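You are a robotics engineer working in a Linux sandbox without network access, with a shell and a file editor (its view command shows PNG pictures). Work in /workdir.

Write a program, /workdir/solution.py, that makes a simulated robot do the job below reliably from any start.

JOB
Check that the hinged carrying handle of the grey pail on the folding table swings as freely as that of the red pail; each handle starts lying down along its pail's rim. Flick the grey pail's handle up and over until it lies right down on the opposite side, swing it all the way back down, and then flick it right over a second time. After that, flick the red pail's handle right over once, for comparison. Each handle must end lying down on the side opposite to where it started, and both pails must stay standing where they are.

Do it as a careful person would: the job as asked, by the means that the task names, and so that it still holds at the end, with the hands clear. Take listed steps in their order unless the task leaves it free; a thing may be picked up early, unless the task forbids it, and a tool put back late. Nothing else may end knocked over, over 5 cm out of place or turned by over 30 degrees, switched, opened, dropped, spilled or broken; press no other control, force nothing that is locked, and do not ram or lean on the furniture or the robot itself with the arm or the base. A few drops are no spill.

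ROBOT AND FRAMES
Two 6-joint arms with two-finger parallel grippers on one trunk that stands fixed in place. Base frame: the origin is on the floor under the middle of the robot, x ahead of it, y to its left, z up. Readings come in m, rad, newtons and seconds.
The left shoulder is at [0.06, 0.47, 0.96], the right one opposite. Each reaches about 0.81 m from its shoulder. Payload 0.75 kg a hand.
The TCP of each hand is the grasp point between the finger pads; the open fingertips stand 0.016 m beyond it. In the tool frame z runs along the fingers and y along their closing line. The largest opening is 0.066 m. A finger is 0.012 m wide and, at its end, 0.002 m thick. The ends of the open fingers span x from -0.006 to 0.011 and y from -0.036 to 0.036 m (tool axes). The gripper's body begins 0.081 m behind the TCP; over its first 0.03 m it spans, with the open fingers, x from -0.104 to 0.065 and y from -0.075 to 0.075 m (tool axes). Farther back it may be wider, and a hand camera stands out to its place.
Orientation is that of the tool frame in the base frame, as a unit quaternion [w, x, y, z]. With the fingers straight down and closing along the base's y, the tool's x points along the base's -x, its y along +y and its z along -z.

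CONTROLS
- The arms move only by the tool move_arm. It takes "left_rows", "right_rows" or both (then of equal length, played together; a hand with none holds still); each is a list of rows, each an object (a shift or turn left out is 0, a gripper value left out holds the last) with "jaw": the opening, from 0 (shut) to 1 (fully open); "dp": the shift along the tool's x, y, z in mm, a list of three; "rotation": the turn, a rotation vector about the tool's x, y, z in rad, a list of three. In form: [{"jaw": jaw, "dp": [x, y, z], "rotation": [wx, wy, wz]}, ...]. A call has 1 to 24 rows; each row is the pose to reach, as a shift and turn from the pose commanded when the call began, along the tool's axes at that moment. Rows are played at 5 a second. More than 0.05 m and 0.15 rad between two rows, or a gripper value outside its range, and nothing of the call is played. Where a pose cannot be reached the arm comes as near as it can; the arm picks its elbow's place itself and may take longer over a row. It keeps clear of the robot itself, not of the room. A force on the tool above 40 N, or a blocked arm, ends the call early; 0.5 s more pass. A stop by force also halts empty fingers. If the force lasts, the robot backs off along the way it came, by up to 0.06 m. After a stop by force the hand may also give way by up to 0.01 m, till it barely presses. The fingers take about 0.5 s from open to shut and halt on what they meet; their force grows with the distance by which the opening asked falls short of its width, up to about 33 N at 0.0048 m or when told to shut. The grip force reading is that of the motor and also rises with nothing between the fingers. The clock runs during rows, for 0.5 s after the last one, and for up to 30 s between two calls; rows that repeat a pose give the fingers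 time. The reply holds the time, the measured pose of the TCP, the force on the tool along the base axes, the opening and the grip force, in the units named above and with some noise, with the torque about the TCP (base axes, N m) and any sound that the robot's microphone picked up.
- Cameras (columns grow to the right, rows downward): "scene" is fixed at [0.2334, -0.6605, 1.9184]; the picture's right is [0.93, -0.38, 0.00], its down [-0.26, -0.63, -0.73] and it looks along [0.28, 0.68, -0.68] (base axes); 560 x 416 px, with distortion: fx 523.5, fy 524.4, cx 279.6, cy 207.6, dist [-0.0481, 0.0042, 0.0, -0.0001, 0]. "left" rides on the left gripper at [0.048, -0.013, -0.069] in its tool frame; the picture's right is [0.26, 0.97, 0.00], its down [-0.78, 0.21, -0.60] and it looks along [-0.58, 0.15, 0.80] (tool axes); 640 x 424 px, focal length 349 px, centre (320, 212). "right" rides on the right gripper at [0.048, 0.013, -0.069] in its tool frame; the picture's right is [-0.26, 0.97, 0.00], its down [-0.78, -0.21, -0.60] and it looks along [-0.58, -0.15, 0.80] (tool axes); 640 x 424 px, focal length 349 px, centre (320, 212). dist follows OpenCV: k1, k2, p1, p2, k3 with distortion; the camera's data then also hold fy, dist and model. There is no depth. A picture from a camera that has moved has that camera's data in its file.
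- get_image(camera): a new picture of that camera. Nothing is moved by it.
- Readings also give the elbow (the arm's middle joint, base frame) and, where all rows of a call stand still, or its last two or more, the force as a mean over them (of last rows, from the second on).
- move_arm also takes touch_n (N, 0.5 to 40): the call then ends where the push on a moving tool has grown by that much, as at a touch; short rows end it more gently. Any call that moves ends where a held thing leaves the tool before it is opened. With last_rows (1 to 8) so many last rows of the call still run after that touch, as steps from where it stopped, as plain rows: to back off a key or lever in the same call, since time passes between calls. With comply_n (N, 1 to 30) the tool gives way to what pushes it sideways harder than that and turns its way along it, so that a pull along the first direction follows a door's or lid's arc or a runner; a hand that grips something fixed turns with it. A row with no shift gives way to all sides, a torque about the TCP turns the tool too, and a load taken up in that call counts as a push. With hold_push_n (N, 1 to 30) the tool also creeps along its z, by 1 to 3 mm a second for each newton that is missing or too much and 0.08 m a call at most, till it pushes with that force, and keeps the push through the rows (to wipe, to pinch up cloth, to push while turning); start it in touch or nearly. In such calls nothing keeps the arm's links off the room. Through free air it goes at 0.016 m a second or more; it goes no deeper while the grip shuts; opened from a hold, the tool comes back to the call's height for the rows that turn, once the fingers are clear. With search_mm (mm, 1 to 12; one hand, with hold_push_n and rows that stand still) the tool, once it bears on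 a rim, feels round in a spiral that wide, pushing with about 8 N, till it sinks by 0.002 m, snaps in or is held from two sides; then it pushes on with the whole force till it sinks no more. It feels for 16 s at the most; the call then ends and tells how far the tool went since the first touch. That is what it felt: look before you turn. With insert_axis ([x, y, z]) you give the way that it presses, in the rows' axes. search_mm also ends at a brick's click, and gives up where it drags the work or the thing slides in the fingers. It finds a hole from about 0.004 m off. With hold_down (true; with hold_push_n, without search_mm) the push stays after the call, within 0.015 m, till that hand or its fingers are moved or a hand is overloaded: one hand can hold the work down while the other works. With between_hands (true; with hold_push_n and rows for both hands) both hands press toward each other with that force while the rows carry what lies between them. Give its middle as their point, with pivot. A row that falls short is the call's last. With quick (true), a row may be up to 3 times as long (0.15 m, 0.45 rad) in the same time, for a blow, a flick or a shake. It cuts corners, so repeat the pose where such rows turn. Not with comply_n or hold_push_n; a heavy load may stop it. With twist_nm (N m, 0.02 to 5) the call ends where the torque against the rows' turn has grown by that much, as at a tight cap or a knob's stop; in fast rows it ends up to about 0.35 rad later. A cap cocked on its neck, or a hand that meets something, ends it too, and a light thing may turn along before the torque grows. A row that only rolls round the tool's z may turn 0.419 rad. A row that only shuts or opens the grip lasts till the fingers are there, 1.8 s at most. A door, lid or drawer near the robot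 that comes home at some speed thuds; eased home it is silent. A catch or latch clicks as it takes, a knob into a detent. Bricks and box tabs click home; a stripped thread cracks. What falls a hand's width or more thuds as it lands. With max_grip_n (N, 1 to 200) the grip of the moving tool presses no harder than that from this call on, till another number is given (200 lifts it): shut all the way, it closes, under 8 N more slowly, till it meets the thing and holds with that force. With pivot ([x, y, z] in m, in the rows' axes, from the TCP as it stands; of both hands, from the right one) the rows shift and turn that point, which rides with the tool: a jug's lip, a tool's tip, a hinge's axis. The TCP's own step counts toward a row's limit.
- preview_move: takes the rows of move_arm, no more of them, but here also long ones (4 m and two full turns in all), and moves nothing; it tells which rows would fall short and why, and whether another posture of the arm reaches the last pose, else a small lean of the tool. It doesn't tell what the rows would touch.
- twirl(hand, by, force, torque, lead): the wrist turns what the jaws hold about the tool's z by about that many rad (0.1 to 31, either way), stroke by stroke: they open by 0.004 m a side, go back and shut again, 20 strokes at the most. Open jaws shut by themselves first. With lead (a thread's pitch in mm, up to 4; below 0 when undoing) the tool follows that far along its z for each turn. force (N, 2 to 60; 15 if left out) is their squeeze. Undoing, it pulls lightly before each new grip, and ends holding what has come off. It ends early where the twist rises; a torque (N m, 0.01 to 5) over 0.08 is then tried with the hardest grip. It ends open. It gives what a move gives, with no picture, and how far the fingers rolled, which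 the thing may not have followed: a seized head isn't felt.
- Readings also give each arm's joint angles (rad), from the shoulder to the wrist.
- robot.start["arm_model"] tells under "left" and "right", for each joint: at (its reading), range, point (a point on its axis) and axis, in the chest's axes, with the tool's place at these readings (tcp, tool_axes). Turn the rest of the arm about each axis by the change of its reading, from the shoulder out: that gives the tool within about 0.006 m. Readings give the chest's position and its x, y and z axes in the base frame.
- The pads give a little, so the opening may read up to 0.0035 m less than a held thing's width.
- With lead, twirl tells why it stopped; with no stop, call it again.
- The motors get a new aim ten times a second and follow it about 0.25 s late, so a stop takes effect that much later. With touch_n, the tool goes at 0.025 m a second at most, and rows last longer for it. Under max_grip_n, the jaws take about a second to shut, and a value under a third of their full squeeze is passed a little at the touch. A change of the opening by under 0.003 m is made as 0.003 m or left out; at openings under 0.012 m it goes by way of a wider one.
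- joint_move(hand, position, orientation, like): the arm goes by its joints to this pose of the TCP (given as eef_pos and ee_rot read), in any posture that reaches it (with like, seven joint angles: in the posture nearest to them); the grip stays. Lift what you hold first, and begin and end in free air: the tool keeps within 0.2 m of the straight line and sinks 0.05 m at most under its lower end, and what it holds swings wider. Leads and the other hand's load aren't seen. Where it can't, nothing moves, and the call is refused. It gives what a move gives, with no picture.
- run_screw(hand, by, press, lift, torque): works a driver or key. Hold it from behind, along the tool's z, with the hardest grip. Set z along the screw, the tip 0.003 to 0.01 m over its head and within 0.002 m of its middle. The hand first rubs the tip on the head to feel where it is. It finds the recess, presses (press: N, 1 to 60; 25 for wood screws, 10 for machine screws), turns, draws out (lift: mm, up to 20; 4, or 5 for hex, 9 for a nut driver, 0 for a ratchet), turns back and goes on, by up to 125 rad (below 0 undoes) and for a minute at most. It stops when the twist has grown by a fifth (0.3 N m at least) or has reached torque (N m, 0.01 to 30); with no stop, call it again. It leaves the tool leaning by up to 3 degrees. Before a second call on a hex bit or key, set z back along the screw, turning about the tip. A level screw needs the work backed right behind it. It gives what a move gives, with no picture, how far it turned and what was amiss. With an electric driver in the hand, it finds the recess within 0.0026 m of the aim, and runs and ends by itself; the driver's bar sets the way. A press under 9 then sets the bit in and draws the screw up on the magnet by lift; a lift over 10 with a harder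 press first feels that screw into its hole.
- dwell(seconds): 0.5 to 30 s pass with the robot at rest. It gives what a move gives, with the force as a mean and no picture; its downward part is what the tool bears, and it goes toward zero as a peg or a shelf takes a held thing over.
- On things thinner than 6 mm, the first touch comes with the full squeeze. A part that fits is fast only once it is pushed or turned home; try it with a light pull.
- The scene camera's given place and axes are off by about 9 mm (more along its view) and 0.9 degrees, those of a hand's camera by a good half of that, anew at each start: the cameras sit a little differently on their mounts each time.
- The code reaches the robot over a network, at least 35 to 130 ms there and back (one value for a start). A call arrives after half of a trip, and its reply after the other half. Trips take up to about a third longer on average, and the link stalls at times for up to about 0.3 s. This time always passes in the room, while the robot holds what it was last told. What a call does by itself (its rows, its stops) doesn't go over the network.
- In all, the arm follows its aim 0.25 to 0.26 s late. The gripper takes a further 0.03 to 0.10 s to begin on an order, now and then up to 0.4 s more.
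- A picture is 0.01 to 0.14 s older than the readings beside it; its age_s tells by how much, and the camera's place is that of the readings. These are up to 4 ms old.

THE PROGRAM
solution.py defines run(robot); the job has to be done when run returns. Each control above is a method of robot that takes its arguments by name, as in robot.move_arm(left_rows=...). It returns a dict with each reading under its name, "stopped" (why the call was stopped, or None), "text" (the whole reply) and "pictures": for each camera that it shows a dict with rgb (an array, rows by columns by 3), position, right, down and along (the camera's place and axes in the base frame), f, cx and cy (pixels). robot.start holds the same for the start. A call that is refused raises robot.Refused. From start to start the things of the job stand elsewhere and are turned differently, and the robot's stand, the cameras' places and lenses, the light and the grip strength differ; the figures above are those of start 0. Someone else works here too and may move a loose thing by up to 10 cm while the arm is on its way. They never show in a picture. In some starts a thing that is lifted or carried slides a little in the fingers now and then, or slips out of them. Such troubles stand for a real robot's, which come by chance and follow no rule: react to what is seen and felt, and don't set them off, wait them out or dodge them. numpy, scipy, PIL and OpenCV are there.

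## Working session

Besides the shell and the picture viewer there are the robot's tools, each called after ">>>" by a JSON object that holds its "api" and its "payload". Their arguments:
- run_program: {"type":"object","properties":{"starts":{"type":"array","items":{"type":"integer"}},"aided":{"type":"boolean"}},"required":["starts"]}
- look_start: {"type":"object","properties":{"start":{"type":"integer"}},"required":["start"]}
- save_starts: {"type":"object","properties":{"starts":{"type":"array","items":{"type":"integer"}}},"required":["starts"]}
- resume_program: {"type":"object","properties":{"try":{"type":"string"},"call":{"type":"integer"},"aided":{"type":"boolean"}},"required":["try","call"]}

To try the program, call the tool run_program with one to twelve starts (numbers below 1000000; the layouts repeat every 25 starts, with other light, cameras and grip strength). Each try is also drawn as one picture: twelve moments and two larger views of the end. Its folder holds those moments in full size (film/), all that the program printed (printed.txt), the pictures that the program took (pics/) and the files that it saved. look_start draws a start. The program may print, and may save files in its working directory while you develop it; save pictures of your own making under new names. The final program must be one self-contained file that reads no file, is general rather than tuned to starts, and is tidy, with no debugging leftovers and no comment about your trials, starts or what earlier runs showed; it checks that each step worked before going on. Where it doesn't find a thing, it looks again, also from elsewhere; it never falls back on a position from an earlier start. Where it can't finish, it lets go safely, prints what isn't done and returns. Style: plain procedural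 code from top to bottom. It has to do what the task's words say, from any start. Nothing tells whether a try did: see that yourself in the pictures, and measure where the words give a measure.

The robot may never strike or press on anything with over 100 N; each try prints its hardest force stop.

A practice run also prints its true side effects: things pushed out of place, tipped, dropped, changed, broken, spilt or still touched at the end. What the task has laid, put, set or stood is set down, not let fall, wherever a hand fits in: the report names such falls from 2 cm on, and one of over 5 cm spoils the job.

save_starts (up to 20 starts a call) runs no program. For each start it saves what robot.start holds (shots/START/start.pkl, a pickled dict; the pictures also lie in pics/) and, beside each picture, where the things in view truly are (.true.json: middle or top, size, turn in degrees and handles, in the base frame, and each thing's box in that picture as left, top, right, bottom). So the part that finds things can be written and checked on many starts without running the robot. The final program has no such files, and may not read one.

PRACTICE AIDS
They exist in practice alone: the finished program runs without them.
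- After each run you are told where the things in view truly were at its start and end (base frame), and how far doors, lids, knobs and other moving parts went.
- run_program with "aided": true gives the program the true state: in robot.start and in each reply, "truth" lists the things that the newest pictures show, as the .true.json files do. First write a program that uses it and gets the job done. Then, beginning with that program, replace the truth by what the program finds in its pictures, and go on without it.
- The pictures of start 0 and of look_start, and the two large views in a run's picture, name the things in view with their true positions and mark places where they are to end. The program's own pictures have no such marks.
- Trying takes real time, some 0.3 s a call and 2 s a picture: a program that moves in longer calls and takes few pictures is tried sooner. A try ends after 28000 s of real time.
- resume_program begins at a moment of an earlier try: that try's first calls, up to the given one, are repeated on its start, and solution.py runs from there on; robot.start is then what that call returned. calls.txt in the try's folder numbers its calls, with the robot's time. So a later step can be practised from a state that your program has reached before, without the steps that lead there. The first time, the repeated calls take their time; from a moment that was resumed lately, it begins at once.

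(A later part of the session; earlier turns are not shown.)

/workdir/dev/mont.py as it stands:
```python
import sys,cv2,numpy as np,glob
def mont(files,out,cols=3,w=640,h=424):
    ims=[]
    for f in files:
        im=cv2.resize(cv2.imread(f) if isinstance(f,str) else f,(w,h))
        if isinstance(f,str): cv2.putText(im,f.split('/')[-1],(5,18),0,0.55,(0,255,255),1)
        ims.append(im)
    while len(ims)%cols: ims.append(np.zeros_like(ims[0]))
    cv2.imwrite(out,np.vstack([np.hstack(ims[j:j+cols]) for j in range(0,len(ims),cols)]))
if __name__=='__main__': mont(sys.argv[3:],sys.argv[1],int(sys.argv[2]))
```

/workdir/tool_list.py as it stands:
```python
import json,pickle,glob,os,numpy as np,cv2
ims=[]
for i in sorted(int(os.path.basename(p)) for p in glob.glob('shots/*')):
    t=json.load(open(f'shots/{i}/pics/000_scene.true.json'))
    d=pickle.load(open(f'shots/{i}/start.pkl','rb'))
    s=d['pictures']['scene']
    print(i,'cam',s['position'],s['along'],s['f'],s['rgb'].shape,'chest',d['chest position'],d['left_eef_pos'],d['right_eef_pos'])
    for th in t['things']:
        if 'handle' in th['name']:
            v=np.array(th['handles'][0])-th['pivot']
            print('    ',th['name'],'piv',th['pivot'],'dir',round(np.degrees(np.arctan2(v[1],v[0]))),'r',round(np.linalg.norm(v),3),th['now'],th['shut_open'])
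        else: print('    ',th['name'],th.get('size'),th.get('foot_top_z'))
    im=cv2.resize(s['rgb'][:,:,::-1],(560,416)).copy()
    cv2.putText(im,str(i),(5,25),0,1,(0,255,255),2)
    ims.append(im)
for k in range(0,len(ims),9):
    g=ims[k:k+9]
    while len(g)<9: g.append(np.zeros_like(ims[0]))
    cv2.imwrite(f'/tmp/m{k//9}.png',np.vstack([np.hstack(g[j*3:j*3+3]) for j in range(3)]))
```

>>> {"api": "save_starts", "payload": {"starts": [55,56,57,58,59,60,61,62,63,64,75,76,77,78,79,80,81,82,83,84]}}

```text
shots/55: start.pkl, pics/000_scene.true.json, pics/000_right.true.json, pics/000_left.true.json
shots/56: start.pkl, pics/000_scene.true.json, pics/000_right.true.json, pics/000_left.true.json
shots/57: start.pkl, pics/000_scene.true.json, pics/000_right.true.json, pics/000_left.true.json
shots/58: start.pkl, pics/000_scene.true.json, pics/000_right.true.json, pics/000_left.true.json
shots/59: start.pkl, pics/000_scene.true.json, pics/000_right.true.json, pics/000_left.true.json
shots/60: start.pkl, pics/000_scene.true.json, pics/000_right.true.json, pics/000_left.true.json
shots/61: start.pkl, pics/000_scene.true.json, pics/000_right.true.json, pics/000_left.true.json
shots/62: start.pkl, pics/000_scene.true.json, pics/000_right.true.json, pics/000_left.true.json
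shots/63: start.pkl, pics/000_scene.true.json, pics/000_right.true.json, pics/000_left.true.json
shots/64: start.pkl, pics/000_scene.true.json, pics/000_right.true.json, pics/000_left.true.json
shots/75: start.pkl, pics/000_scene.true.json, pics/000_right.true.json, pics/000_left.true.json
shots/76: start.pkl, pics/000_scene.true.json, pics/000_right.true.json, pics/000_left.true.json
shots/77: start.pkl, pics/000_scene.true.json, pics/000_right.true.json, pics/000_left.true.json
shots/78: start.pkl, pics/000_scene.true.json, pics/000_right.true.json, pics/000_left.true.json
shots/79: start.pkl, pics/000_scene.true.json, pics/000_right.true.json, pics/000_left.true.json
shots/80: start.pkl, pics/000_scene.true.json, pics/000_right.true.json, pics/000_left.true.json
shots/81: start.pkl, pics/000_scene.true.json, pics/000_right.true.json, pics/000_left.true.json
shots/82: start.pkl, pics/000_scene.true.json, pics/000_right.true.json, pics/000_left.true.json
shots/83: start.pkl, pics/000_scene.true.json, pics/000_right.true.json, pics/000_left.true.json
shots/84: start.pkl, pics/000_scene.true.json, pics/000_right.true.json, pics/000_left.true.json
```

```bash
cd /workdir; python3 tool_list.py | grep -v "pail \[" | grep -v drawer | awk '/cam/{printf "\n%s %s %s %s %s",$1,$3,$4,$5,$6} /handle/{printf " | %s %s %s %s %s",$1,$5,$6,$7,$9}' | sed -n '16,36p'; python3 dev/mont.py /tmp/a.png 4 shots/{1,3,26,27,30,33,55,58}/pics/000_left.png shots/{1,3,26,27}/pics/000_right.png; python3 -c "
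import cv2
cv2.imwrite('/tmp/a.png',cv2.resize(cv2.imread('/tmp/a.png'),None,fx=0.6,fy=0.6,interpolation=cv2.INTER_AREA))"
```

```text
14 [1.0065 0.0252 1.9676] [-0.6522 | well [0.531, 0.187, 1.1] -68 | flush [0.486, -0.154, 1.1] 19
25 [ 1.0101 -0.1989 2.0138] | well [0.515, 0.077, 1.1] 57 | flush [0.55, -0.26, 1.1] 0
26 [1.1082 0.2529 1.8767] [-0.7155 | well [0.512, 0.146, 1.1] 9 | flush [0.55, -0.143, 1.1] 9
27 [ 1.0109 -0.2744 1.9425] | well [0.515, 0.123, 1.1] -60 | flush [0.541, -0.233, 1.1] 64
28 [0.1769 0.5703 1.9848] [ | well [0.557, 0.141, 1.1] 4 | flush [0.576, -0.178, 1.1] 19
29 [0.9299 0.3974 1.9632] [-0.4956 | well [0.562, 0.206, 1.1] 82 | flush [0.532, -0.116, 1.1] -51
30 [1.0906 0.4306 1.797 ] | well [0.518, 0.188, 1.1] -17 | flush [0.552, -0.184, 1.1] -12
31 [0.3088 0.6377 1.9637] [ | well [0.576, 0.154, 1.1] -18 | flush [0.532, -0.187, 1.1] -5
32 [1.1048 0.1562 1.9411] [-0.6689 | well [0.552, 0.192, 1.1] 31 | flush [0.545, -0.144, 1.1] 75
33 [1.4014 0.2099 2.1634] [-0.7038 | well [0.571, 0.182, 1.1] 6 | flush [0.568, -0.172, 1.1] 5
34 [0.8632 0.578 1.8717] [-0.4561 | well [0.535, 0.124, 1.1] -11 | flush [0.517, -0.18, 1.1] 7
35 [0.8951 0.5002 1.8713] [-0.5598 | well [0.508, 0.179, 1.1] -81 | flush [0.484, -0.218, 1.1] 13
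36 [ 0.9269 -0.0272 2.0091] | well [0.5, 0.112, 1.1] -81 | flush [0.458, -0.196, 1.1] -14
37 [ 1.242 -0.6321 1.9281] | well [0.426, 0.102, 1.1] -13 | flush [0.482, -0.263, 1.1] 25
38 [1.1605 0.1848 1.8632] [-0.7351 | well [0.54, 0.212, 1.1] 7 | flush [0.566, -0.144, 1.1] 31
39 [ 0.9022 -0.1651 2.0317] | well [0.531, 0.187, 1.1] -68 | flush [0.486, -0.154, 1.1] 19
50 [1.0764 0.4469 1.8285] [-0.6826 | well [0.515, 0.077, 1.1] 57 | flush [0.55, -0.26, 1.1] 0
51 [ 1.123 -0.3094 1.8301] | well [0.512, 0.146, 1.1] 9 | flush [0.55, -0.143, 1.1] 9
52 [ 1.0345 -0.2548 1.9269] | well [0.515, 0.123, 1.1] -60 | flush [0.541, -0.233, 1.1] 64
53 [1.1006 0.206 1.9529] [-0.662 | well [0.557, 0.141, 1.1] 4 | flush [0.576, -0.178, 1.1] 19
54 [ 1.2157 -0.0991 1.7735] | well [0.562, 0.206, 1.1] 82 | flush [0.532, -0.116, 1.1] -51
```

View /tmp/a.png

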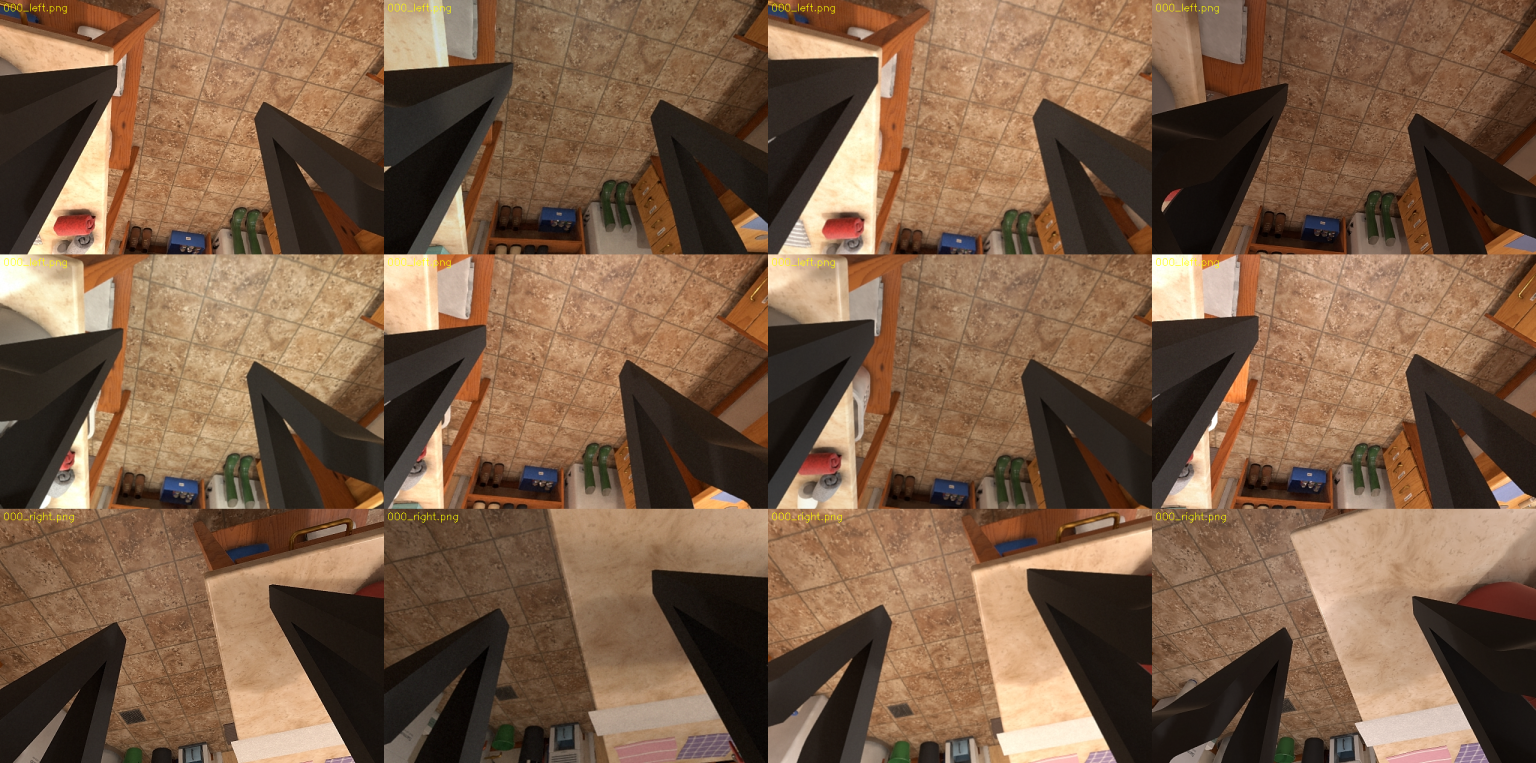

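```bash
cd /workdir; ls; ls dev runs; cat dev/base.py
```

```text
dev
pics
runs
shots
solution.py
start0
tool_list.py
dev:
ba.py
base.py
e1.py
e2.py
e2b.py
e3.py
e4.py
mock.py
mont.py
t0.py
t1.py
t2.py
t3.py
t4.py
trk.py
views.pkl

runs:
003_start0
004_start0
005_start0
006_start0
007_start0
008_start0
009_start0
010_start0
011_start0
import numpy as np, cv2, pickle
from scipy.spatial.transform import Rotation as Rot
def rv(v): return Rot.from_rotvec(v).as_matrix()
def q2m(q): return Rot.from_quat([q[1],q[2],q[3],q[0]]).as_matrix()
def m2q(R):
    q=Rot.from_matrix(R).as_quat(); return [float(q[3]),float(q[0]),float(q[1]),float(q[2])]
def unit(v): v=np.asarray(v,float); return v/np.linalg.norm(v)
SH={'left':np.array([0.06,0.47,0.96]),'right':np.array([0.06,-0.47,0.96])}
L1,L2,L3,OFF=0.3059,0.3,0.2,0.1974
LO=np.array([-3.054,-1.815,0,0.035,-3.054,-1.833,-3.054]);HI=np.array([3.054,1.222,0,3.107,3.054,2.199,3.054])
def Rz(a): return rv([0,0,a])
def Ry(a): return rv([0,a,0])
def fk(hand,q):
    s=-1 if hand=='left' else 1
    A=Rz(s*q[0]); e=SH[hand]+A@Ry(q[1]+OFF)@[0,0,L1]
    F=A@Ry(q[1]+q[3]); w=e+F@[0,0,L2]
    R=F@Rz(s*q[4])@Ry(q[5])@Rz(s*q[6])
    return w+R[:,2]*L3,R,e,w
def ik(hand,p,R):
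    s=-1 if hand=='left' else 1
    w=p-R[:,2]*L3-SH[hand]; d=np.linalg.norm(w)
    if d>L1+L2: return []
    a=np.arctan2(w[1],w[0]); h=np.hypot(w[0],w[1])
    bend=np.arccos((d*d-L1*L1-L2*L2)/(2*L1*L2))
    up=np.arctan2(h,w[2])-np.arctan2(L2*np.sin(bend),L1+L2*np.cos(bend))
    W=(Rz(a)@Ry(up+bend)).T@R
    out=[]
    for sg in (1,-1):
        q5=sg*np.arccos(np.clip(W[2,2],-1,1)); q4=np.arctan2(sg*W[1,2],sg*W[0,2]); q6=np.arctan2(sg*W[2,1],-sg*W[2,0])
        q=np.array([s*a,up-OFF,0,bend+OFF,s*q4,q5,s*q6])
        if np.all(q>=LO)&np.all(q<=HI): out.append(q)
    return out
def frame(yaw,pitch,roll):
    "yaw heading, pitch down, roll about z; degrees"
    return Rz(np.radians(yaw))@Ry(np.radians(90+pitch))@Rz(np.radians(roll))
CAM={'left':(np.array([0.048,-0.013,-0.069]),np.array([[0.26,0.97,0],[-0.78,0.21,-0.6],[-0.58,0.15,0.8]]).T),
     'right':(np.array([0.048,0.013,-0.069]),np.array([[-0.26,0.97,0],[-0.78,-0.21,-0.6],[-0.58,-0.15,0.8]]).T)}
def look_pose(hand,eye,at,spin):
    "tool pose with camera at eye looking at 'at'; spin 0 = picture upright"
    a=unit(np.array(at)-eye); r=unit(np.cross(a,[0,0,1])); d=np.cross(a,r)
    C=np.c_[r,d,a]@Rz(np.radians(spin))
    M=Rot.from_matrix(CAM[hand][1]).as_matrix()
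    R=C@M.T
    return np.array(eye)-R@CAM[hand][0],R
class Arm:
    def __init__(s,robot,hand):
        s.robot=robot;s.hand=hand;s.r=robot.start;s.p,s.R=s.meas();s.R=frame(0,90,0)
    def meas(s): return np.array(s.r[s.hand+'_eef_pos']),q2m(s.r[s.hand+'_ee_rot'])
    def q(s): return np.array(s.r[s.hand+'_joint angles'])
    def jump(s,p,R,like=None,**kw):
        q0=min(ik(s.hand,s.p,s.R),key=lambda q:np.abs(q-s.q()).sum())
        c=ik(s.hand,p,R)
        same=[q for q in c if q[5]*q0[5]>0]
        q1=min(same or c,key=lambda q:np.abs(q-q0).sum())
        n=int(np.ceil(np.abs(q1-q0).max()/0.09))+1
        return s.rows([fk(s.hand,q0+(q1-q0)*k/n)[:2] for k in range(1,n+1)]+[(np.array(p),R)],step=0.045,turn=0.14,**kw)
    def rows(s,poses,jaw=None,step=0.02,turn=0.1,**kw):
        dense=[];p0,R0=s.p,s.R
        for p,R in poses:
            v=Rot.from_matrix(R0.T@R).as_rotvec()
            n=max(1,int(np.ceil(max(np.linalg.norm(p-p0)/step,np.linalg.norm(v)/turn))))
            dense+=[(p0+(p-p0)*k/n,R0@rv(v*k/n)) for k in range(1,n+1)]
            p0,R0=p,R
        for i in range(0,len(dense),24):
            rows=[]
            for p,R in dense[i:i+24]:
                row={'dp':(s.R.T@(p-s.p)*1000).tolist(),'rotation':Rot.from_matrix(s.R.T@R).as_rotvec().tolist()}
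                if jaw is not None: row['jaw']=jaw
                rows.append(row)
            s.r=s.robot.move_arm(**{s.hand+'_rows':rows},**kw)
            s.p,s.R=p,R
            if s.r['stopped'] or np.abs(s.err()[0]).max()>35 or not s.r['text'].startswith('clock'): print('STOPPED',s.r['stopped'],s.r['text'][:400],s.err())
            if s.r['stopped']: break
        return s.r
    def near(s,p,R,q0=None):
        q0=s.q() if q0 is None else q0
        return min(ik(s.hand,p,R),key=lambda q:np.abs(q-q0).sum())
    def servo(s,poses,n=1,**kw):
        "follow poses with friction feed-forward"
        D=np.array([5,14,0,12,4,5,2])*1e-3
        if not hasattr(s,'bias'): s.bias=np.array([0,10,0,4,0,0,0])*1e-3
        for it in range(n):
            q=s.q();q0=q;out=[]
            for p,R in poses:
                q1=s.near(p,R,q);sg=np.clip((q1-q)/0.003,-1,1);qc=q1-s.bias+sg*D
                out.append(fk(s.hand,qc)[:2]);q=q1
            s.rows(out+out[-1:],step=0.045,turn=0.14,**kw)
            e=s.q()-q
            s.bias=s.bias+0.6*np.clip(e,-0.01,0.01)*(np.abs(sg)>0.99)
            poses=poses[-1:]
            s.e=np.round((s.meas()[0]-poses[-1][0])*1000,1)
            if np.abs(s.e).max()<1.2: break
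        return s.r
    def err(s):
        p,R=s.meas(); return np.round((p-s.p)*1000,1),np.round(np.degrees(Rot.from_matrix(R@s.R.T).as_rotvec()),1)
def truth(r,name):
    t=r['truth']; t=t['things'] if isinstance(t,dict) else t
    for th in t:
        if th['name']==name: return th
```

```bash
cd /workdir; cat dev/trk.py; cat dev/e4.py; cat dev/mock.py; cat dev/mont.py
```

```text
from base import *
G=dict(Ro=0.113,Ri=0.109,zt=0.020,zb=0.007,rr=0.002,sp=0.010,sw=0.25,rt=0.104,rb=0.088,zf=-0.22,
       w0=0.123,w1=0.123,w2=0.124,w3=0.125,w4=0.126,wr=0.002,Ru=0.120,Lr=0.045,r1=0.010,r2=0.009,
       lo=0.120,lw=0.014,lt=0.014,lb=-0.016,bo=0.112,bz=-0.035)
def contours(eye,th,G):
    "edge points, tangents, group, in the pail frame; th: handle elevation from +x (rad)"
    out=[]
    def add(X,g,T=None):
        out.append((X,np.gradient(X,axis=0) if T is None else np.broadcast_to(T,X.shape),np.full(len(X),g)))
    Z=np.array([0,0,1.0])
    ps=np.linspace(0,2*np.pi,120,endpoint=False)
    er=np.c_[np.cos(ps),np.sin(ps),0*ps]
    bump=G['sp']*np.exp(-((ps-np.pi)/G['sw'])**2)
    dr=er@eye-G['Ro'];dz=eye[2]-0.014
    nr,nz=np.abs(dz)+0*dr,-dr*np.sign(dz)
    k=np.hypot(nr,nz);nr,nz=nr/k,nz/k
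    for sg in (1,-1):
        r=np.where(sg*nr>0,G['Ro']-G['rr'],G['Ri']+G['rr'])+sg*nr*G['rr']+bump
        z=np.where(sg*nz>0,G['zt']-G['rr'],G['zb']+G['rr'])+sg*nz*G['rr']
        under=sg*nz<0
        r=np.where(under,G['Ro']+bump,r);z=np.where(under,G['zb'],z)
        X=er*r[:,None]+Z*z[:,None]
        T=np.gradient(er*(G['Ro']+bump)[:,None],axis=0)
        keep=~(under&(dr<0))
        out.append((X[keep],T[keep],np.where(under,1,0)[keep]))
    slope=(G['rt']-G['rb'])/(0.0-G['zf'])
    d=np.hypot(eye[0],eye[1]);re=G['rt']+slope*eye[2]
    if d>re:
        zs=np.linspace(G['zf']+0.01,-0.045,16)
        for sg in (1,-1):
            a=np.arctan2(eye[1],eye[0])+sg*np.arccos(re/d)
            add(np.c_[(G['rt']+slope*zs)*np.cos(a),(G['rt']+slope*zs)*np.sin(a),zs],2)
        add((er*G['rb']+Z*G['zf'])[::3],3)
        keep=(er[::3]@eye)>re
        out[-1]=tuple(v[keep] for v in out[-1])
    U=np.array([np.cos(th),0,np.sin(th)]);A=np.array([0,1.0,0])
    al=np.radians(np.linspace(3,66,22));rw=np.interp(np.degrees(al),[0,17,34,51,68],[G['w%d'%i] for i in range(5)])
    def tube(C,r,g):
        T=np.gradient(C,axis=0);N=np.cross(T,eye-C);N/=np.linalg.norm(N,axis=1)[:,None]
        for sg in (1,-1): add(C+sg*N*np.reshape(r,(-1,1)),g,T)
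    for sg in (1,-1): tube(np.outer(rw*np.sin(al),U)+np.outer(sg*rw*np.cos(al),A),G['wr'],4)
    s=np.linspace(-0.88,0.88,14)
    tube(G['Ru']*U+np.outer(s*G['Lr'],A),G['r1']+(G['r2']-G['r1'])*s**2,5)
    for sg in (1,-1):
        e=np.linspace(-0.6,0.6,4);C=G['Ru']*U+sg*G['Lr']*A
        v=unit((eye-C)*[1,0,1]);w=np.cross(A,v);far=np.sign(sg*(eye-C)[1])
        add(C+G['r2']*0.8*(np.outer(np.sin(e),w)-far*np.outer(np.cos(e),v)),6)
    t=np.linspace(0.15,0.85,5)[:,None]
    for sg in (1,-1):
        if sg*eye[1]>G['lo']:
            c=np.array([[x,sg*G['lo'],z] for x,z in ((-G['lw'],G['lt']),(G['lw'],G['lt']),(G['lw'],G['lb']),(-G['lw'],G['lb']))])
            for i in range(4): add(c[i]+t*(c[(i+1)%4]-c[i]),7)
    for a in np.radians(np.arange(30,360,60)):
        e=np.array([np.sin(a),np.cos(a),0])
        tube(e*G['bo']+np.outer(np.linspace(G['bz']+0.004,0.003,6),Z),0.0013,8)
    X,T,g=(np.concatenate(v) for v in zip(*out))
    return X,T,g
def hidden(eye,X,G,g):
    D=X-eye;h=np.zeros(len(X),bool);L=np.linalg.norm(D,axis=1)
    lip=np.where(g<=1,0.03,0.002)
    for r,slope,z0,z1,tol in ((G['rt'],(G['rt']-G['rb'])/-G['zf'],G['zf'],G['zb'],np.where((g==2)|(g==3),9,0.001)),(G['Ro']-0.002,0,G['zb'],G['zt']-0.001,lip)):
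        r0=r+slope*eye[2]
        a=D[:,0]**2+D[:,1]**2-(slope*D[:,2])**2;b=D[:,:2]@eye[:2]-r0*slope*D[:,2];c=eye[0]**2+eye[1]**2-r0**2
        disc=b*b-a*c
        for sg in (1,-1):
            t=(-b+sg*np.sqrt(np.maximum(disc,0)))/a;z=eye[2]+t*D[:,2]
            h|=(disc>1e-9)&(t>0)&((1-t)*L>tol)&(z>z0)&(z<z1)
    t=(G['zb']-eye[2])/D[:,2]
    h|=(g>1)&(t>0)&(t<1)&(np.hypot(*(eye[:2]+t[:,None]*D[:,:2]).T)<G['Ro'])
    return h
def project(P,Y):
    x=Y[...,:2]/np.maximum(Y[...,2:],1e-3)
    if 'dist' in P:
        r2=np.minimum((x**2).sum(-1,keepdims=True),2);x=x*(1+P['dist'][0]*r2+P['dist'][1]*r2**2)
    return x*[P['f'],P.get('fy',P['f'])]+[P['cx']-0.5,P['cy']-0.5]
def logim(P):
    if 'log' not in P: P['log']=cv2.GaussianBlur(np.log(P['rgb'].astype(np.float32)+20),(0,0),0.7)
    return P['log']
def samples(P,e,C,th,G,mask=None,groups=None):
    X,T,g=contours(e,th,G)
    Y=(X-e)@C;uv=project(P,Y);T=T/np.linalg.norm(T,axis=1)[:,None]
    t=project(P,Y+1e-4*T@C)-uv;tl=np.linalg.norm(t,axis=1);t/=tl[:,None]+1e-12
    H,W=P['rgb'].shape[:2]
    ok=(Y[:,2]>0.03)&(uv[:,0]>2)&(uv[:,0]<W-3)&(uv[:,1]>2)&(uv[:,1]<H-3)&~hidden(e,X,G,g)
    if groups is not None: ok&=np.isin(g,groups)
    if mask is not None:
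        ij=np.clip(uv.astype(int),0,[W-1,H-1]);ok&=~mask[ij[:,1],ij[:,0]]
    return X,uv,np.c_[-t[:,1],t[:,0]],g,ok
def profiles(P,uv,n,K,mask=None):
    s=np.arange(-K-1,K+2);t=np.c_[n[:,1],-n[:,0]]
    xy=(uv[:,None]+s[None,:,None]*n[:,None]).astype(np.float32)
    I=sum(cv2.remap(logim(P),(xy+(k*t[:,None])).astype(np.float32),None,cv2.INTER_LINEAR,borderMode=cv2.BORDER_REPLICATE) for k in (-3,-1,1,3))/4
    D=(I[:,2:]-I[:,:-2])/2
    m=D.mean(2);g=np.sqrt(m**2+4*((D-m[...,None])**2).sum(2))
    if mask is not None: g*=1-cv2.remap(mask.astype(np.float32),xy[:,1:-1].copy(),None,cv2.INTER_NEAREST,borderMode=cv2.BORDER_CONSTANT,borderValue=1)
    return g
def moved(e,C,d,o):
    "camera shifted by d[:3] and turned by d[3:] about the point o"
    M=rv(d[3:6]);return o+M@(e-o)+d[:3],M@C
def jac(P,e,C,X,n,o):
    u0=project(P,(X-e)@C);J=[]
    for k in range(6):
        d=np.zeros(6);d[k]=1e-5;e1,C1=moved(e,C,d,o)
        J.append(((project(P,(X-e1)@C1)-u0)*n).sum(1)/1e-5)
    return np.array(J).T
from scipy.ndimage import gaussian_filter1d,maximum_filter1d
def edginess(g):
    L=g/(g+0.03)
    return L-gaussian_filter1d(L,4,axis=1,mode='nearest')
def coarse(P,e,C,th,G,sig,mask=None,K=40,groups=None,rng=None):
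    rng=rng or np.random.default_rng(0)
    X,uv,n,g,ok=samples(P,e,C,th,G,mask,groups);X,uv,n=X[ok],uv[ok],n[ok]
    L=edginess(profiles(P,uv,n,K,mask));J=jac(P,e,C,X,n,e)
    rows=np.arange(len(X))*(2*K+1)
    D=rng.normal(size=(3000,6))*sig
    for blur,keep in ((5,150),(3.5,100),(2.5,60),(1.5,40),(1,20),(0.7,1)):
        B=gaussian_filter1d(maximum_filter1d(L,int(blur)*2-1 if blur>=2 else 1,axis=1),blur*0.6,axis=1);B[:,0]=B[:,-1]=B.mean()
        S=B.ravel()[np.clip(np.rint(D@J.T).astype(int)+K,0,2*K)+rows].sum(1)-0.5*((D/sig)**2).sum(1)
        top=D[np.argsort(-S)[:keep]]
        Lc=np.linalg.cholesky(np.linalg.inv(J.T@J/len(X)/(blur*0.8)**2*6+np.diag(4/sig**2)))
        D=np.r_[top,top[rng.integers(len(top),size=2500)]+rng.normal(size=(2500,6))@Lc.T*1.5]
    return moved(e,C,top[0],e)
def matches(P,e,C,th,G,K,mask=None,groups=None):
    X,uv,n,g,ok=samples(P,e,C,th,G,mask,groups)
    p=profiles(P,uv[ok],n[ok],K+1,mask);s=np.arange(-K,K+1)
    c=p[:,1:-1];pk=(c>=p[:,:-2])&(c>p[:,2:])
    w=pk*c/(c+0.03)*np.exp(-0.5*(s/(0.7*K))**2);i=w.argmax(1);r=np.arange(len(i))
    a,b,d=p[r,i],p[r,i+1],p[r,i+2]
    off=s[i]+np.clip(0.5*(a-d)/np.minimum(a-2*b+d,-1e-9),-0.5,0.5)
    return X[ok],uv[ok],n[ok],g[ok],off,(w[r,i]>0)*(b/(b+0.03))**2,ok
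def fine(P,e,C,th,G,e0,C0,sig,mask=None,Ks=(5,4,3,3,2,2),groups=None):
    for K in Ks:
        X,uv,n,g,off,w,ok=matches(P,e,C,th,G,K,mask,groups)
        J=jac(P,e,C,X,n,e);d0=np.r_[e-e0,Rot.from_matrix(C@C0.T).as_rotvec()];d=np.zeros(6)
        for it in range(3):
            W=w/(1+((off-J@d)/(0.4*K))**2)/4
            H=J.T@(J*W[:,None])+np.diag(1/sig**2)
            d=np.linalg.solve(H,J.T@(W*off)-d0/sig**2)
        e,C=moved(e,C,d,e)
    return e,C,np.linalg.inv(H),float((w*(np.abs(off)<1.2)).mean())
def draw(P,e,C,th,G,mask=None,z=1):
    im=(255*(P['rgb'][:,:,::-1]/255.)**0.8).astype(np.uint8)
    if z!=1: im=cv2.resize(im,None,fx=z,fy=z,interpolation=cv2.INTER_CUBIC)
    X,uv,n,g,ok=samples(P,e,C,th,G,mask)
    col=[(0,255,0),(0,200,200),(255,255,0),(255,128,0),(255,0,255),(255,0,0),(255,0,0),(0,128,255),(0,255,255)]
    for p,k in zip(uv[ok],g[ok]): cv2.circle(im,tuple(int(round(((v+0.5)*z-0.5)*8)) for v in p),9,col[k],-1,cv2.LINE_AA,3)
    return im
def pailframe(t):
    a=np.array(t['axis'],float);a=unit(a*[1,1,0]);return np.array(t['pivot']),np.c_[np.cross(a,[0,0,1]),a,[0,0,1]]
def camin(P,c,F): return F.T@(P['position']-c),F.T@Rot.from_matrix(np.c_[P['right'],P['down'],P['along']]).as_matrix()
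def fingermask(pics):
    S=np.array([p['rgb'].max(2) for p in pics]);m=(np.percentile(S,60,axis=0)<105).astype(np.uint8)
    m=cv2.morphologyEx(m,cv2.MORPH_OPEN,np.ones((5,5)))
    return cv2.dilate(m,np.ones((9,9)))>0
def run(robot):
    log=[]
    L=Arm(robot,'left');Rr=Arm(robot,'right')
    def shot(cam,tag):
        r=robot.get_image(camera=cam); r['tag']=tag; r['L']=L.meas(); r['Lq']=L.q(); log.append(r)
        t=truth(r,'well pail handle'); print(tag,t['now'],t['pivot'],t['axis'],L.e,np.round(L.bias*1000))
    t=truth(robot.start,'well pail handle');c=np.array(t['pivot']);u=np.array(t['handles'][0])-c;u[2]=0;u=unit(u);a=np.cross([0,0,1],u)
    al=np.radians(48); rad=np.cos(al)*a+np.sin(al)*u
    head=np.degrees(np.arctan2(-a[1],-a[0]))-15
    R0=frame(head,0,-90); down=R0[:,1]*np.sign(-R0[2,1])
    tip=c+rad*0.117+[0,0,-0.007]
    p0=tip-0.016*R0[:,2]-0.033*down
    def at(th,off=np.zeros(3)):
        M=rv(-a*np.radians(th)); return c+M@(p0+off-c),M@R0
    L.jump(np.array([0.35,0.42,1.25]),frame(-20,50,-30));L.jump(*at(0,-R0[:,2]*0.06+[0,0,0.05]))
    L.servo([at(0,-R0[:,2]*0.05+[0,0,-0.012])],3); shot('left','pre')
    L.servo([at(0,-R0[:,2]*d+[0,0,-0.012]) for d in (0.035,0.02,0.01,0)],3); shot('left','in')
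    prev=-8
    for th in (0,8,16,24,32,20,10,32,45,60,75,60,75,90,100,110,120,135):
        L.servo([at(x) for x in np.linspace(prev,th,4)[1:]],2); shot('left','th%d'%th); prev=th
    robot.dwell(seconds=3); shot('left','dwell')
    pickle.dump(log,open('log.pkl','wb'))
import pickle,json,sys,runpy,numpy as np
from base import *
class Mock:
    class Refused(Exception): pass
    def __init__(s,n):
        s.start=pickle.load(open(f'/workdir/shots/{n}/start.pkl','rb'));s.start['truth']=json.load(open(f'/workdir/shots/{n}/pics/000_scene.true.json'))['things']
        s.r=dict(s.start);s.P={h:(np.array(s.r[h+'_eef_pos']),frame(0,90,0)) for h in SH}
    def get_image(s,camera): return dict(s.r)
    def dwell(s,seconds): return dict(s.r)
    def move_arm(s,**kw):
        for h in SH:
            p0,R0=s.P[h]
            for row in kw.get(h+'_rows',[]):
                p,R=p0+R0@np.array(row.get('dp',[0,0,0]))/1000,R0@rv(row.get('rotation',[0,0,0]))
                q0=np.array(s.r[h+'_joint angles']);c=ik(h,p,R)
                if not c: print('MOCK no ik',h,p);break
                q=min(c,key=lambda q:np.abs(q-q0).sum())
                if np.abs(q-q0).max()>0.5: print('MOCK jump',h,q0.round(2),q.round(2))
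                s.P[h]=p,R;s.r[h+'_joint angles']=q.tolist();s.r[h+'_eef_pos']=p.tolist();s.r[h+'_ee_rot']=m2q(R)
        return dict(s.r)
if __name__=='__main__':
    import os;os.chdir('/tmp');runpy.run_path('/workdir/solution.py')['run'](Mock(int(sys.argv[1])))
import sys,cv2,numpy as np,glob
def mont(files,out,cols=3,w=640,h=424):
    ims=[]
    for f in files:
        im=cv2.resize(cv2.imread(f) if isinstance(f,str) else f,(w,h))
        if isinstance(f,str): cv2.putText(im,f.split('/')[-1],(5,18),0,0.55,(0,255,255),1)
        ims.append(im)
    while len(ims)%cols: ims.append(np.zeros_like(ims[0]))
    cv2.imwrite(out,np.vstack([np.hstack(ims[j:j+cols]) for j in range(0,len(ims),cols)]))
if __name__=='__main__': mont(sys.argv[3:],sys.argv[1],int(sys.argv[2]))
```

View /workdir/start0/pics/000_scene.png

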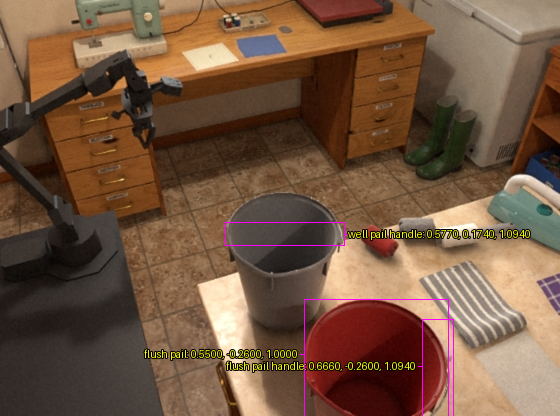

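```bash
cd /workdir; ls runs/003_start0 runs/003_start0/pics runs/011_start0 runs/011_start0/pics; cat runs/011_start0/printed.txt | head -60; cat shots/0/pics/000_scene.true.json | head -80; cat runs/011_start0/calls.txt | head -20
```

```text
runs/003_start0:
calls.txt
film
film.png
log.pkl
pics
printed.txt
solution.py

runs/003_start0/pics:
000_left.json
000_left.png
000_right.json
000_right.png
000_scene.json
000_scene.png
002_left.json
002_left.png
004_left.json
004_left.png
007_left.json
007_left.png
009_left.json
009_left.png
012_left.json
012_left.png
014_left.json
014_left.png
018_left.json
018_left.png
022_left.json
022_left.png
027_right.json
027_right.png
029_right.json
029_right.png
032_right.json
032_right.png
034_right.json
034_right.png
037_right.json
037_right.png
039_right.json
039_right.png
043_right.json
043_right.png
047_right.json
047_right.png

runs/011_start0:
calls.txt
film
film.png
log.pkl
pics
printed.txt
solution.py

runs/011_start0/pics:
000_left.json
000_left.png
000_right.json
000_right.png
000_scene.json
000_scene.png
005_left.json
005_left.png
009_left.json
009_left.png
013_left.json
013_left.png
016_left.json
016_left.png
020_left.json
020_left.png
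023_left.json
023_left.png
027_left.json
027_left.png
030_left.json
030_left.png
033_left.json
033_left.png
037_left.json
037_left.png
040_left.json
040_left.png
044_left.json
044_left.png
047_left.json
047_left.png
051_left.json
051_left.png
054_left.json
054_left.png
058_left.json
058_left.png
061_left.json
061_left.png
064_left.json
064_left.png
068_left.json
068_left.png
071_left.json
071_left.png
074_left.json
074_left.png
pre 93.0 [0.515, 0.077, 1.1] [-0.84, 0.54, 0.0] [-0.3  0.4 -0.3] [-1.  9.  0.  2. -6. -4.  6.]
in 93.0 [0.515, 0.076, 1.1] [-0.84, 0.54, 0.0] [-0.6 -0.6  2.3] [ 1.  8.  0.  3. -3. -5.  4.]
th0 93.0 [0.516, 0.074, 1.1] [-0.84, 0.54, 0.0] [-1.4  0.8 -4.9] [  7.  13.   0.   7.   9. -11.  -8.]
th8 88.1 [0.516, 0.074, 1.1] [-0.85, 0.53, 0.0] [-1.2  0.4 -2.2] [ 5. 19.  0.  3. -3. -9.  0.]
th16 82.2 [0.516, 0.076, 1.102] [-0.85, 0.53, 0.02] [-1.2  1.1 -1.8] [ 2. 20.  0.  3. -7. -8.  3.]
th24 81.0 [0.517, 0.073, 1.105] [-0.86, 0.51, 0.06] [-0.3  1.7 -2.1] [  1.  25.   0.  -1. -16.  -4.  15.]
th32 67.4 [0.512, 0.072, 1.1] [-0.87, 0.48, 0.0] [-2.5  1.5 -4.7] [ -0.  20.   0.  -1. -28.  -4.  27.]
th20 74.6 [0.513, 0.069, 1.1] [-0.88, 0.48, 0.0] [-0.7  0.5  3. ] [ -4.  12.   0.   0. -28.  -5.  21.]
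th10 83.8 [0.512, 0.068, 1.1] [-0.88, 0.48, 0.0] [1.2 0.3 3.3] [ -4.  11.   0.  -2. -18.  -6.  20.]
th32 69.3 [0.511, 0.067, 1.1] [-0.89, 0.46, 0.0] [ 0.6  1.4 -4.8] [ -2.  19.   0.  -1. -19.  -4.  23.]
th45 57.1 [0.509, 0.065, 1.1] [-0.9, 0.44, 0.0] [-2.8  0.  -3.4] [  4.  15.   0.   2. -20.  -6.  23.]
th60 45.0 [0.509, 0.063, 1.1] [-0.91, 0.42, 0.0] [-0.7  3.  -3.5] [  5.  13.   0.  -1. -32.   6.  35.]
th75 38.1 [0.503, 0.053, 1.1] [-0.95, 0.32, 0.0] [-2.9  0.1 -3.5] [  5.  13.   0.   1. -28.  10.  27.]
th60 93.0 [0.503, 0.053, 1.1] [-0.95, 0.32, 0.0] [-0.5 -0.8  4.2] [  5.  14.   0.  -0. -40.  12.  39.]
th75 93.0 [0.503, 0.053, 1.1] [-0.95, 0.32, 0.0] [-1.4 -0.3 -0.5] [  4.  10.   0.  -0. -28.  11.  27.]
th90 93.0 [0.503, 0.053, 1.1] [-0.95, 0.32, 0.0] [-0.8 -0.4 -7.1] [  5.  16.   0.  -4. -16.  11.  15.]
th100 93.0 [0.503, 0.053, 1.1] [-0.95, 0.32, 0.0] [ 0.4  2.6 -4.7] [ 3. 15.  0. -0. -4. 11.  3.]
th110 93.0 [0.503, 0.053, 1.1] [-0.95, 0.32, 0.0] [-0.7 -0.4  1.3] [ 3. 12.  0. -2. -1.  6. -4.]
th120 93.0 [0.503, 0.053, 1.1] [-0.95, 0.32, 0.0] [ 1.1  1.  -3.4] [  3.  18.   0.  -2.  11.  10. -15.]
th135 93.0 [0.503, 0.053, 1.1] [-0.95, 0.32, 0.0] [-0.7  0.4  1. ] [  4.  17.   0.  -2.  12.   5. -22.]
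dwell 93.0 [0.503, 0.053, 1.1] [-0.95, 0.32, 0.0] [-0.7  0.4  1. ] [  4.  17.   0.  -2.  12.   5. -22.]
{"time_s": 0.0, "things": [{"name": "well pail handle", "centre": [0.577, 0.174, 1.094], "handles": [[0.583, 0.183, 1.093]], "moves": "turns", "axis": [-0.84, 0.54, 0.0], "pivot": [0.515, 0.077, 1.1], "now": 93.0, "shut_open": [93.0, -93.0], "box": [225, 222, 344, 245]}, {"name": "flush pail handle", "centre": [0.666, -0.26, 1.094], "handles": [[0.676, -0.26, 1.093]], "moves": "turns", "axis": [0.0, 1.0, 0.0], "pivot": [0.55, -0.26, 1.1], "now": 93.0, "shut_open": [93.0, -93.0], "box": [422, 319, 453, 419]}, {"name": "flush pail", "centre": [0.55, -0.26, 1.0], "size": [0.24, 0.236, 0.24], "yaw": 90.0, "tilt": 0, "foot_top_z": [0.88, 1.12], "box": [304, 299, 448, 420]}, {"name": "soap bar drawer", "centre": [0.485, -0.362, 0.776], "handles": [[0.321, -0.362, 0.791]], "moves": "slides", "axis": [-1.0, 0.0, 0.0], "now": 0.0, "shut_open": [0.0, 0.27]}]}1 2.2 s move_arm
2 7.4 s move_arm
3 8.6 s move_arm
4 8.7 s get_image
5 10.2 s move_arm
6 11.2 s move_arm
7 12.2 s move_arm
8 12.3 s get_image
9 13.7 s move_arm
10 14.7 s move_arm
11 14.8 s get_image
12 16.1 s move_arm
13 17.2 s move_arm
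14 17.3 s get_image
15 18.7 s move_arm
16 19.7 s move_arm
17 19.8 s get_image
18 21.2 s move_arm
19 22.2 s move_arm
20 22.2 s get_image
```

```bash
cd /workdir/dev; python mont.py /tmp/m.png 3 $(ls ../runs/003_start0/pics/*left*.png | sed -n 2,7p) $(ls ../runs/003_start0/pics/*right*.png | sed -n 2,7p)
```

```text
(no output)
```

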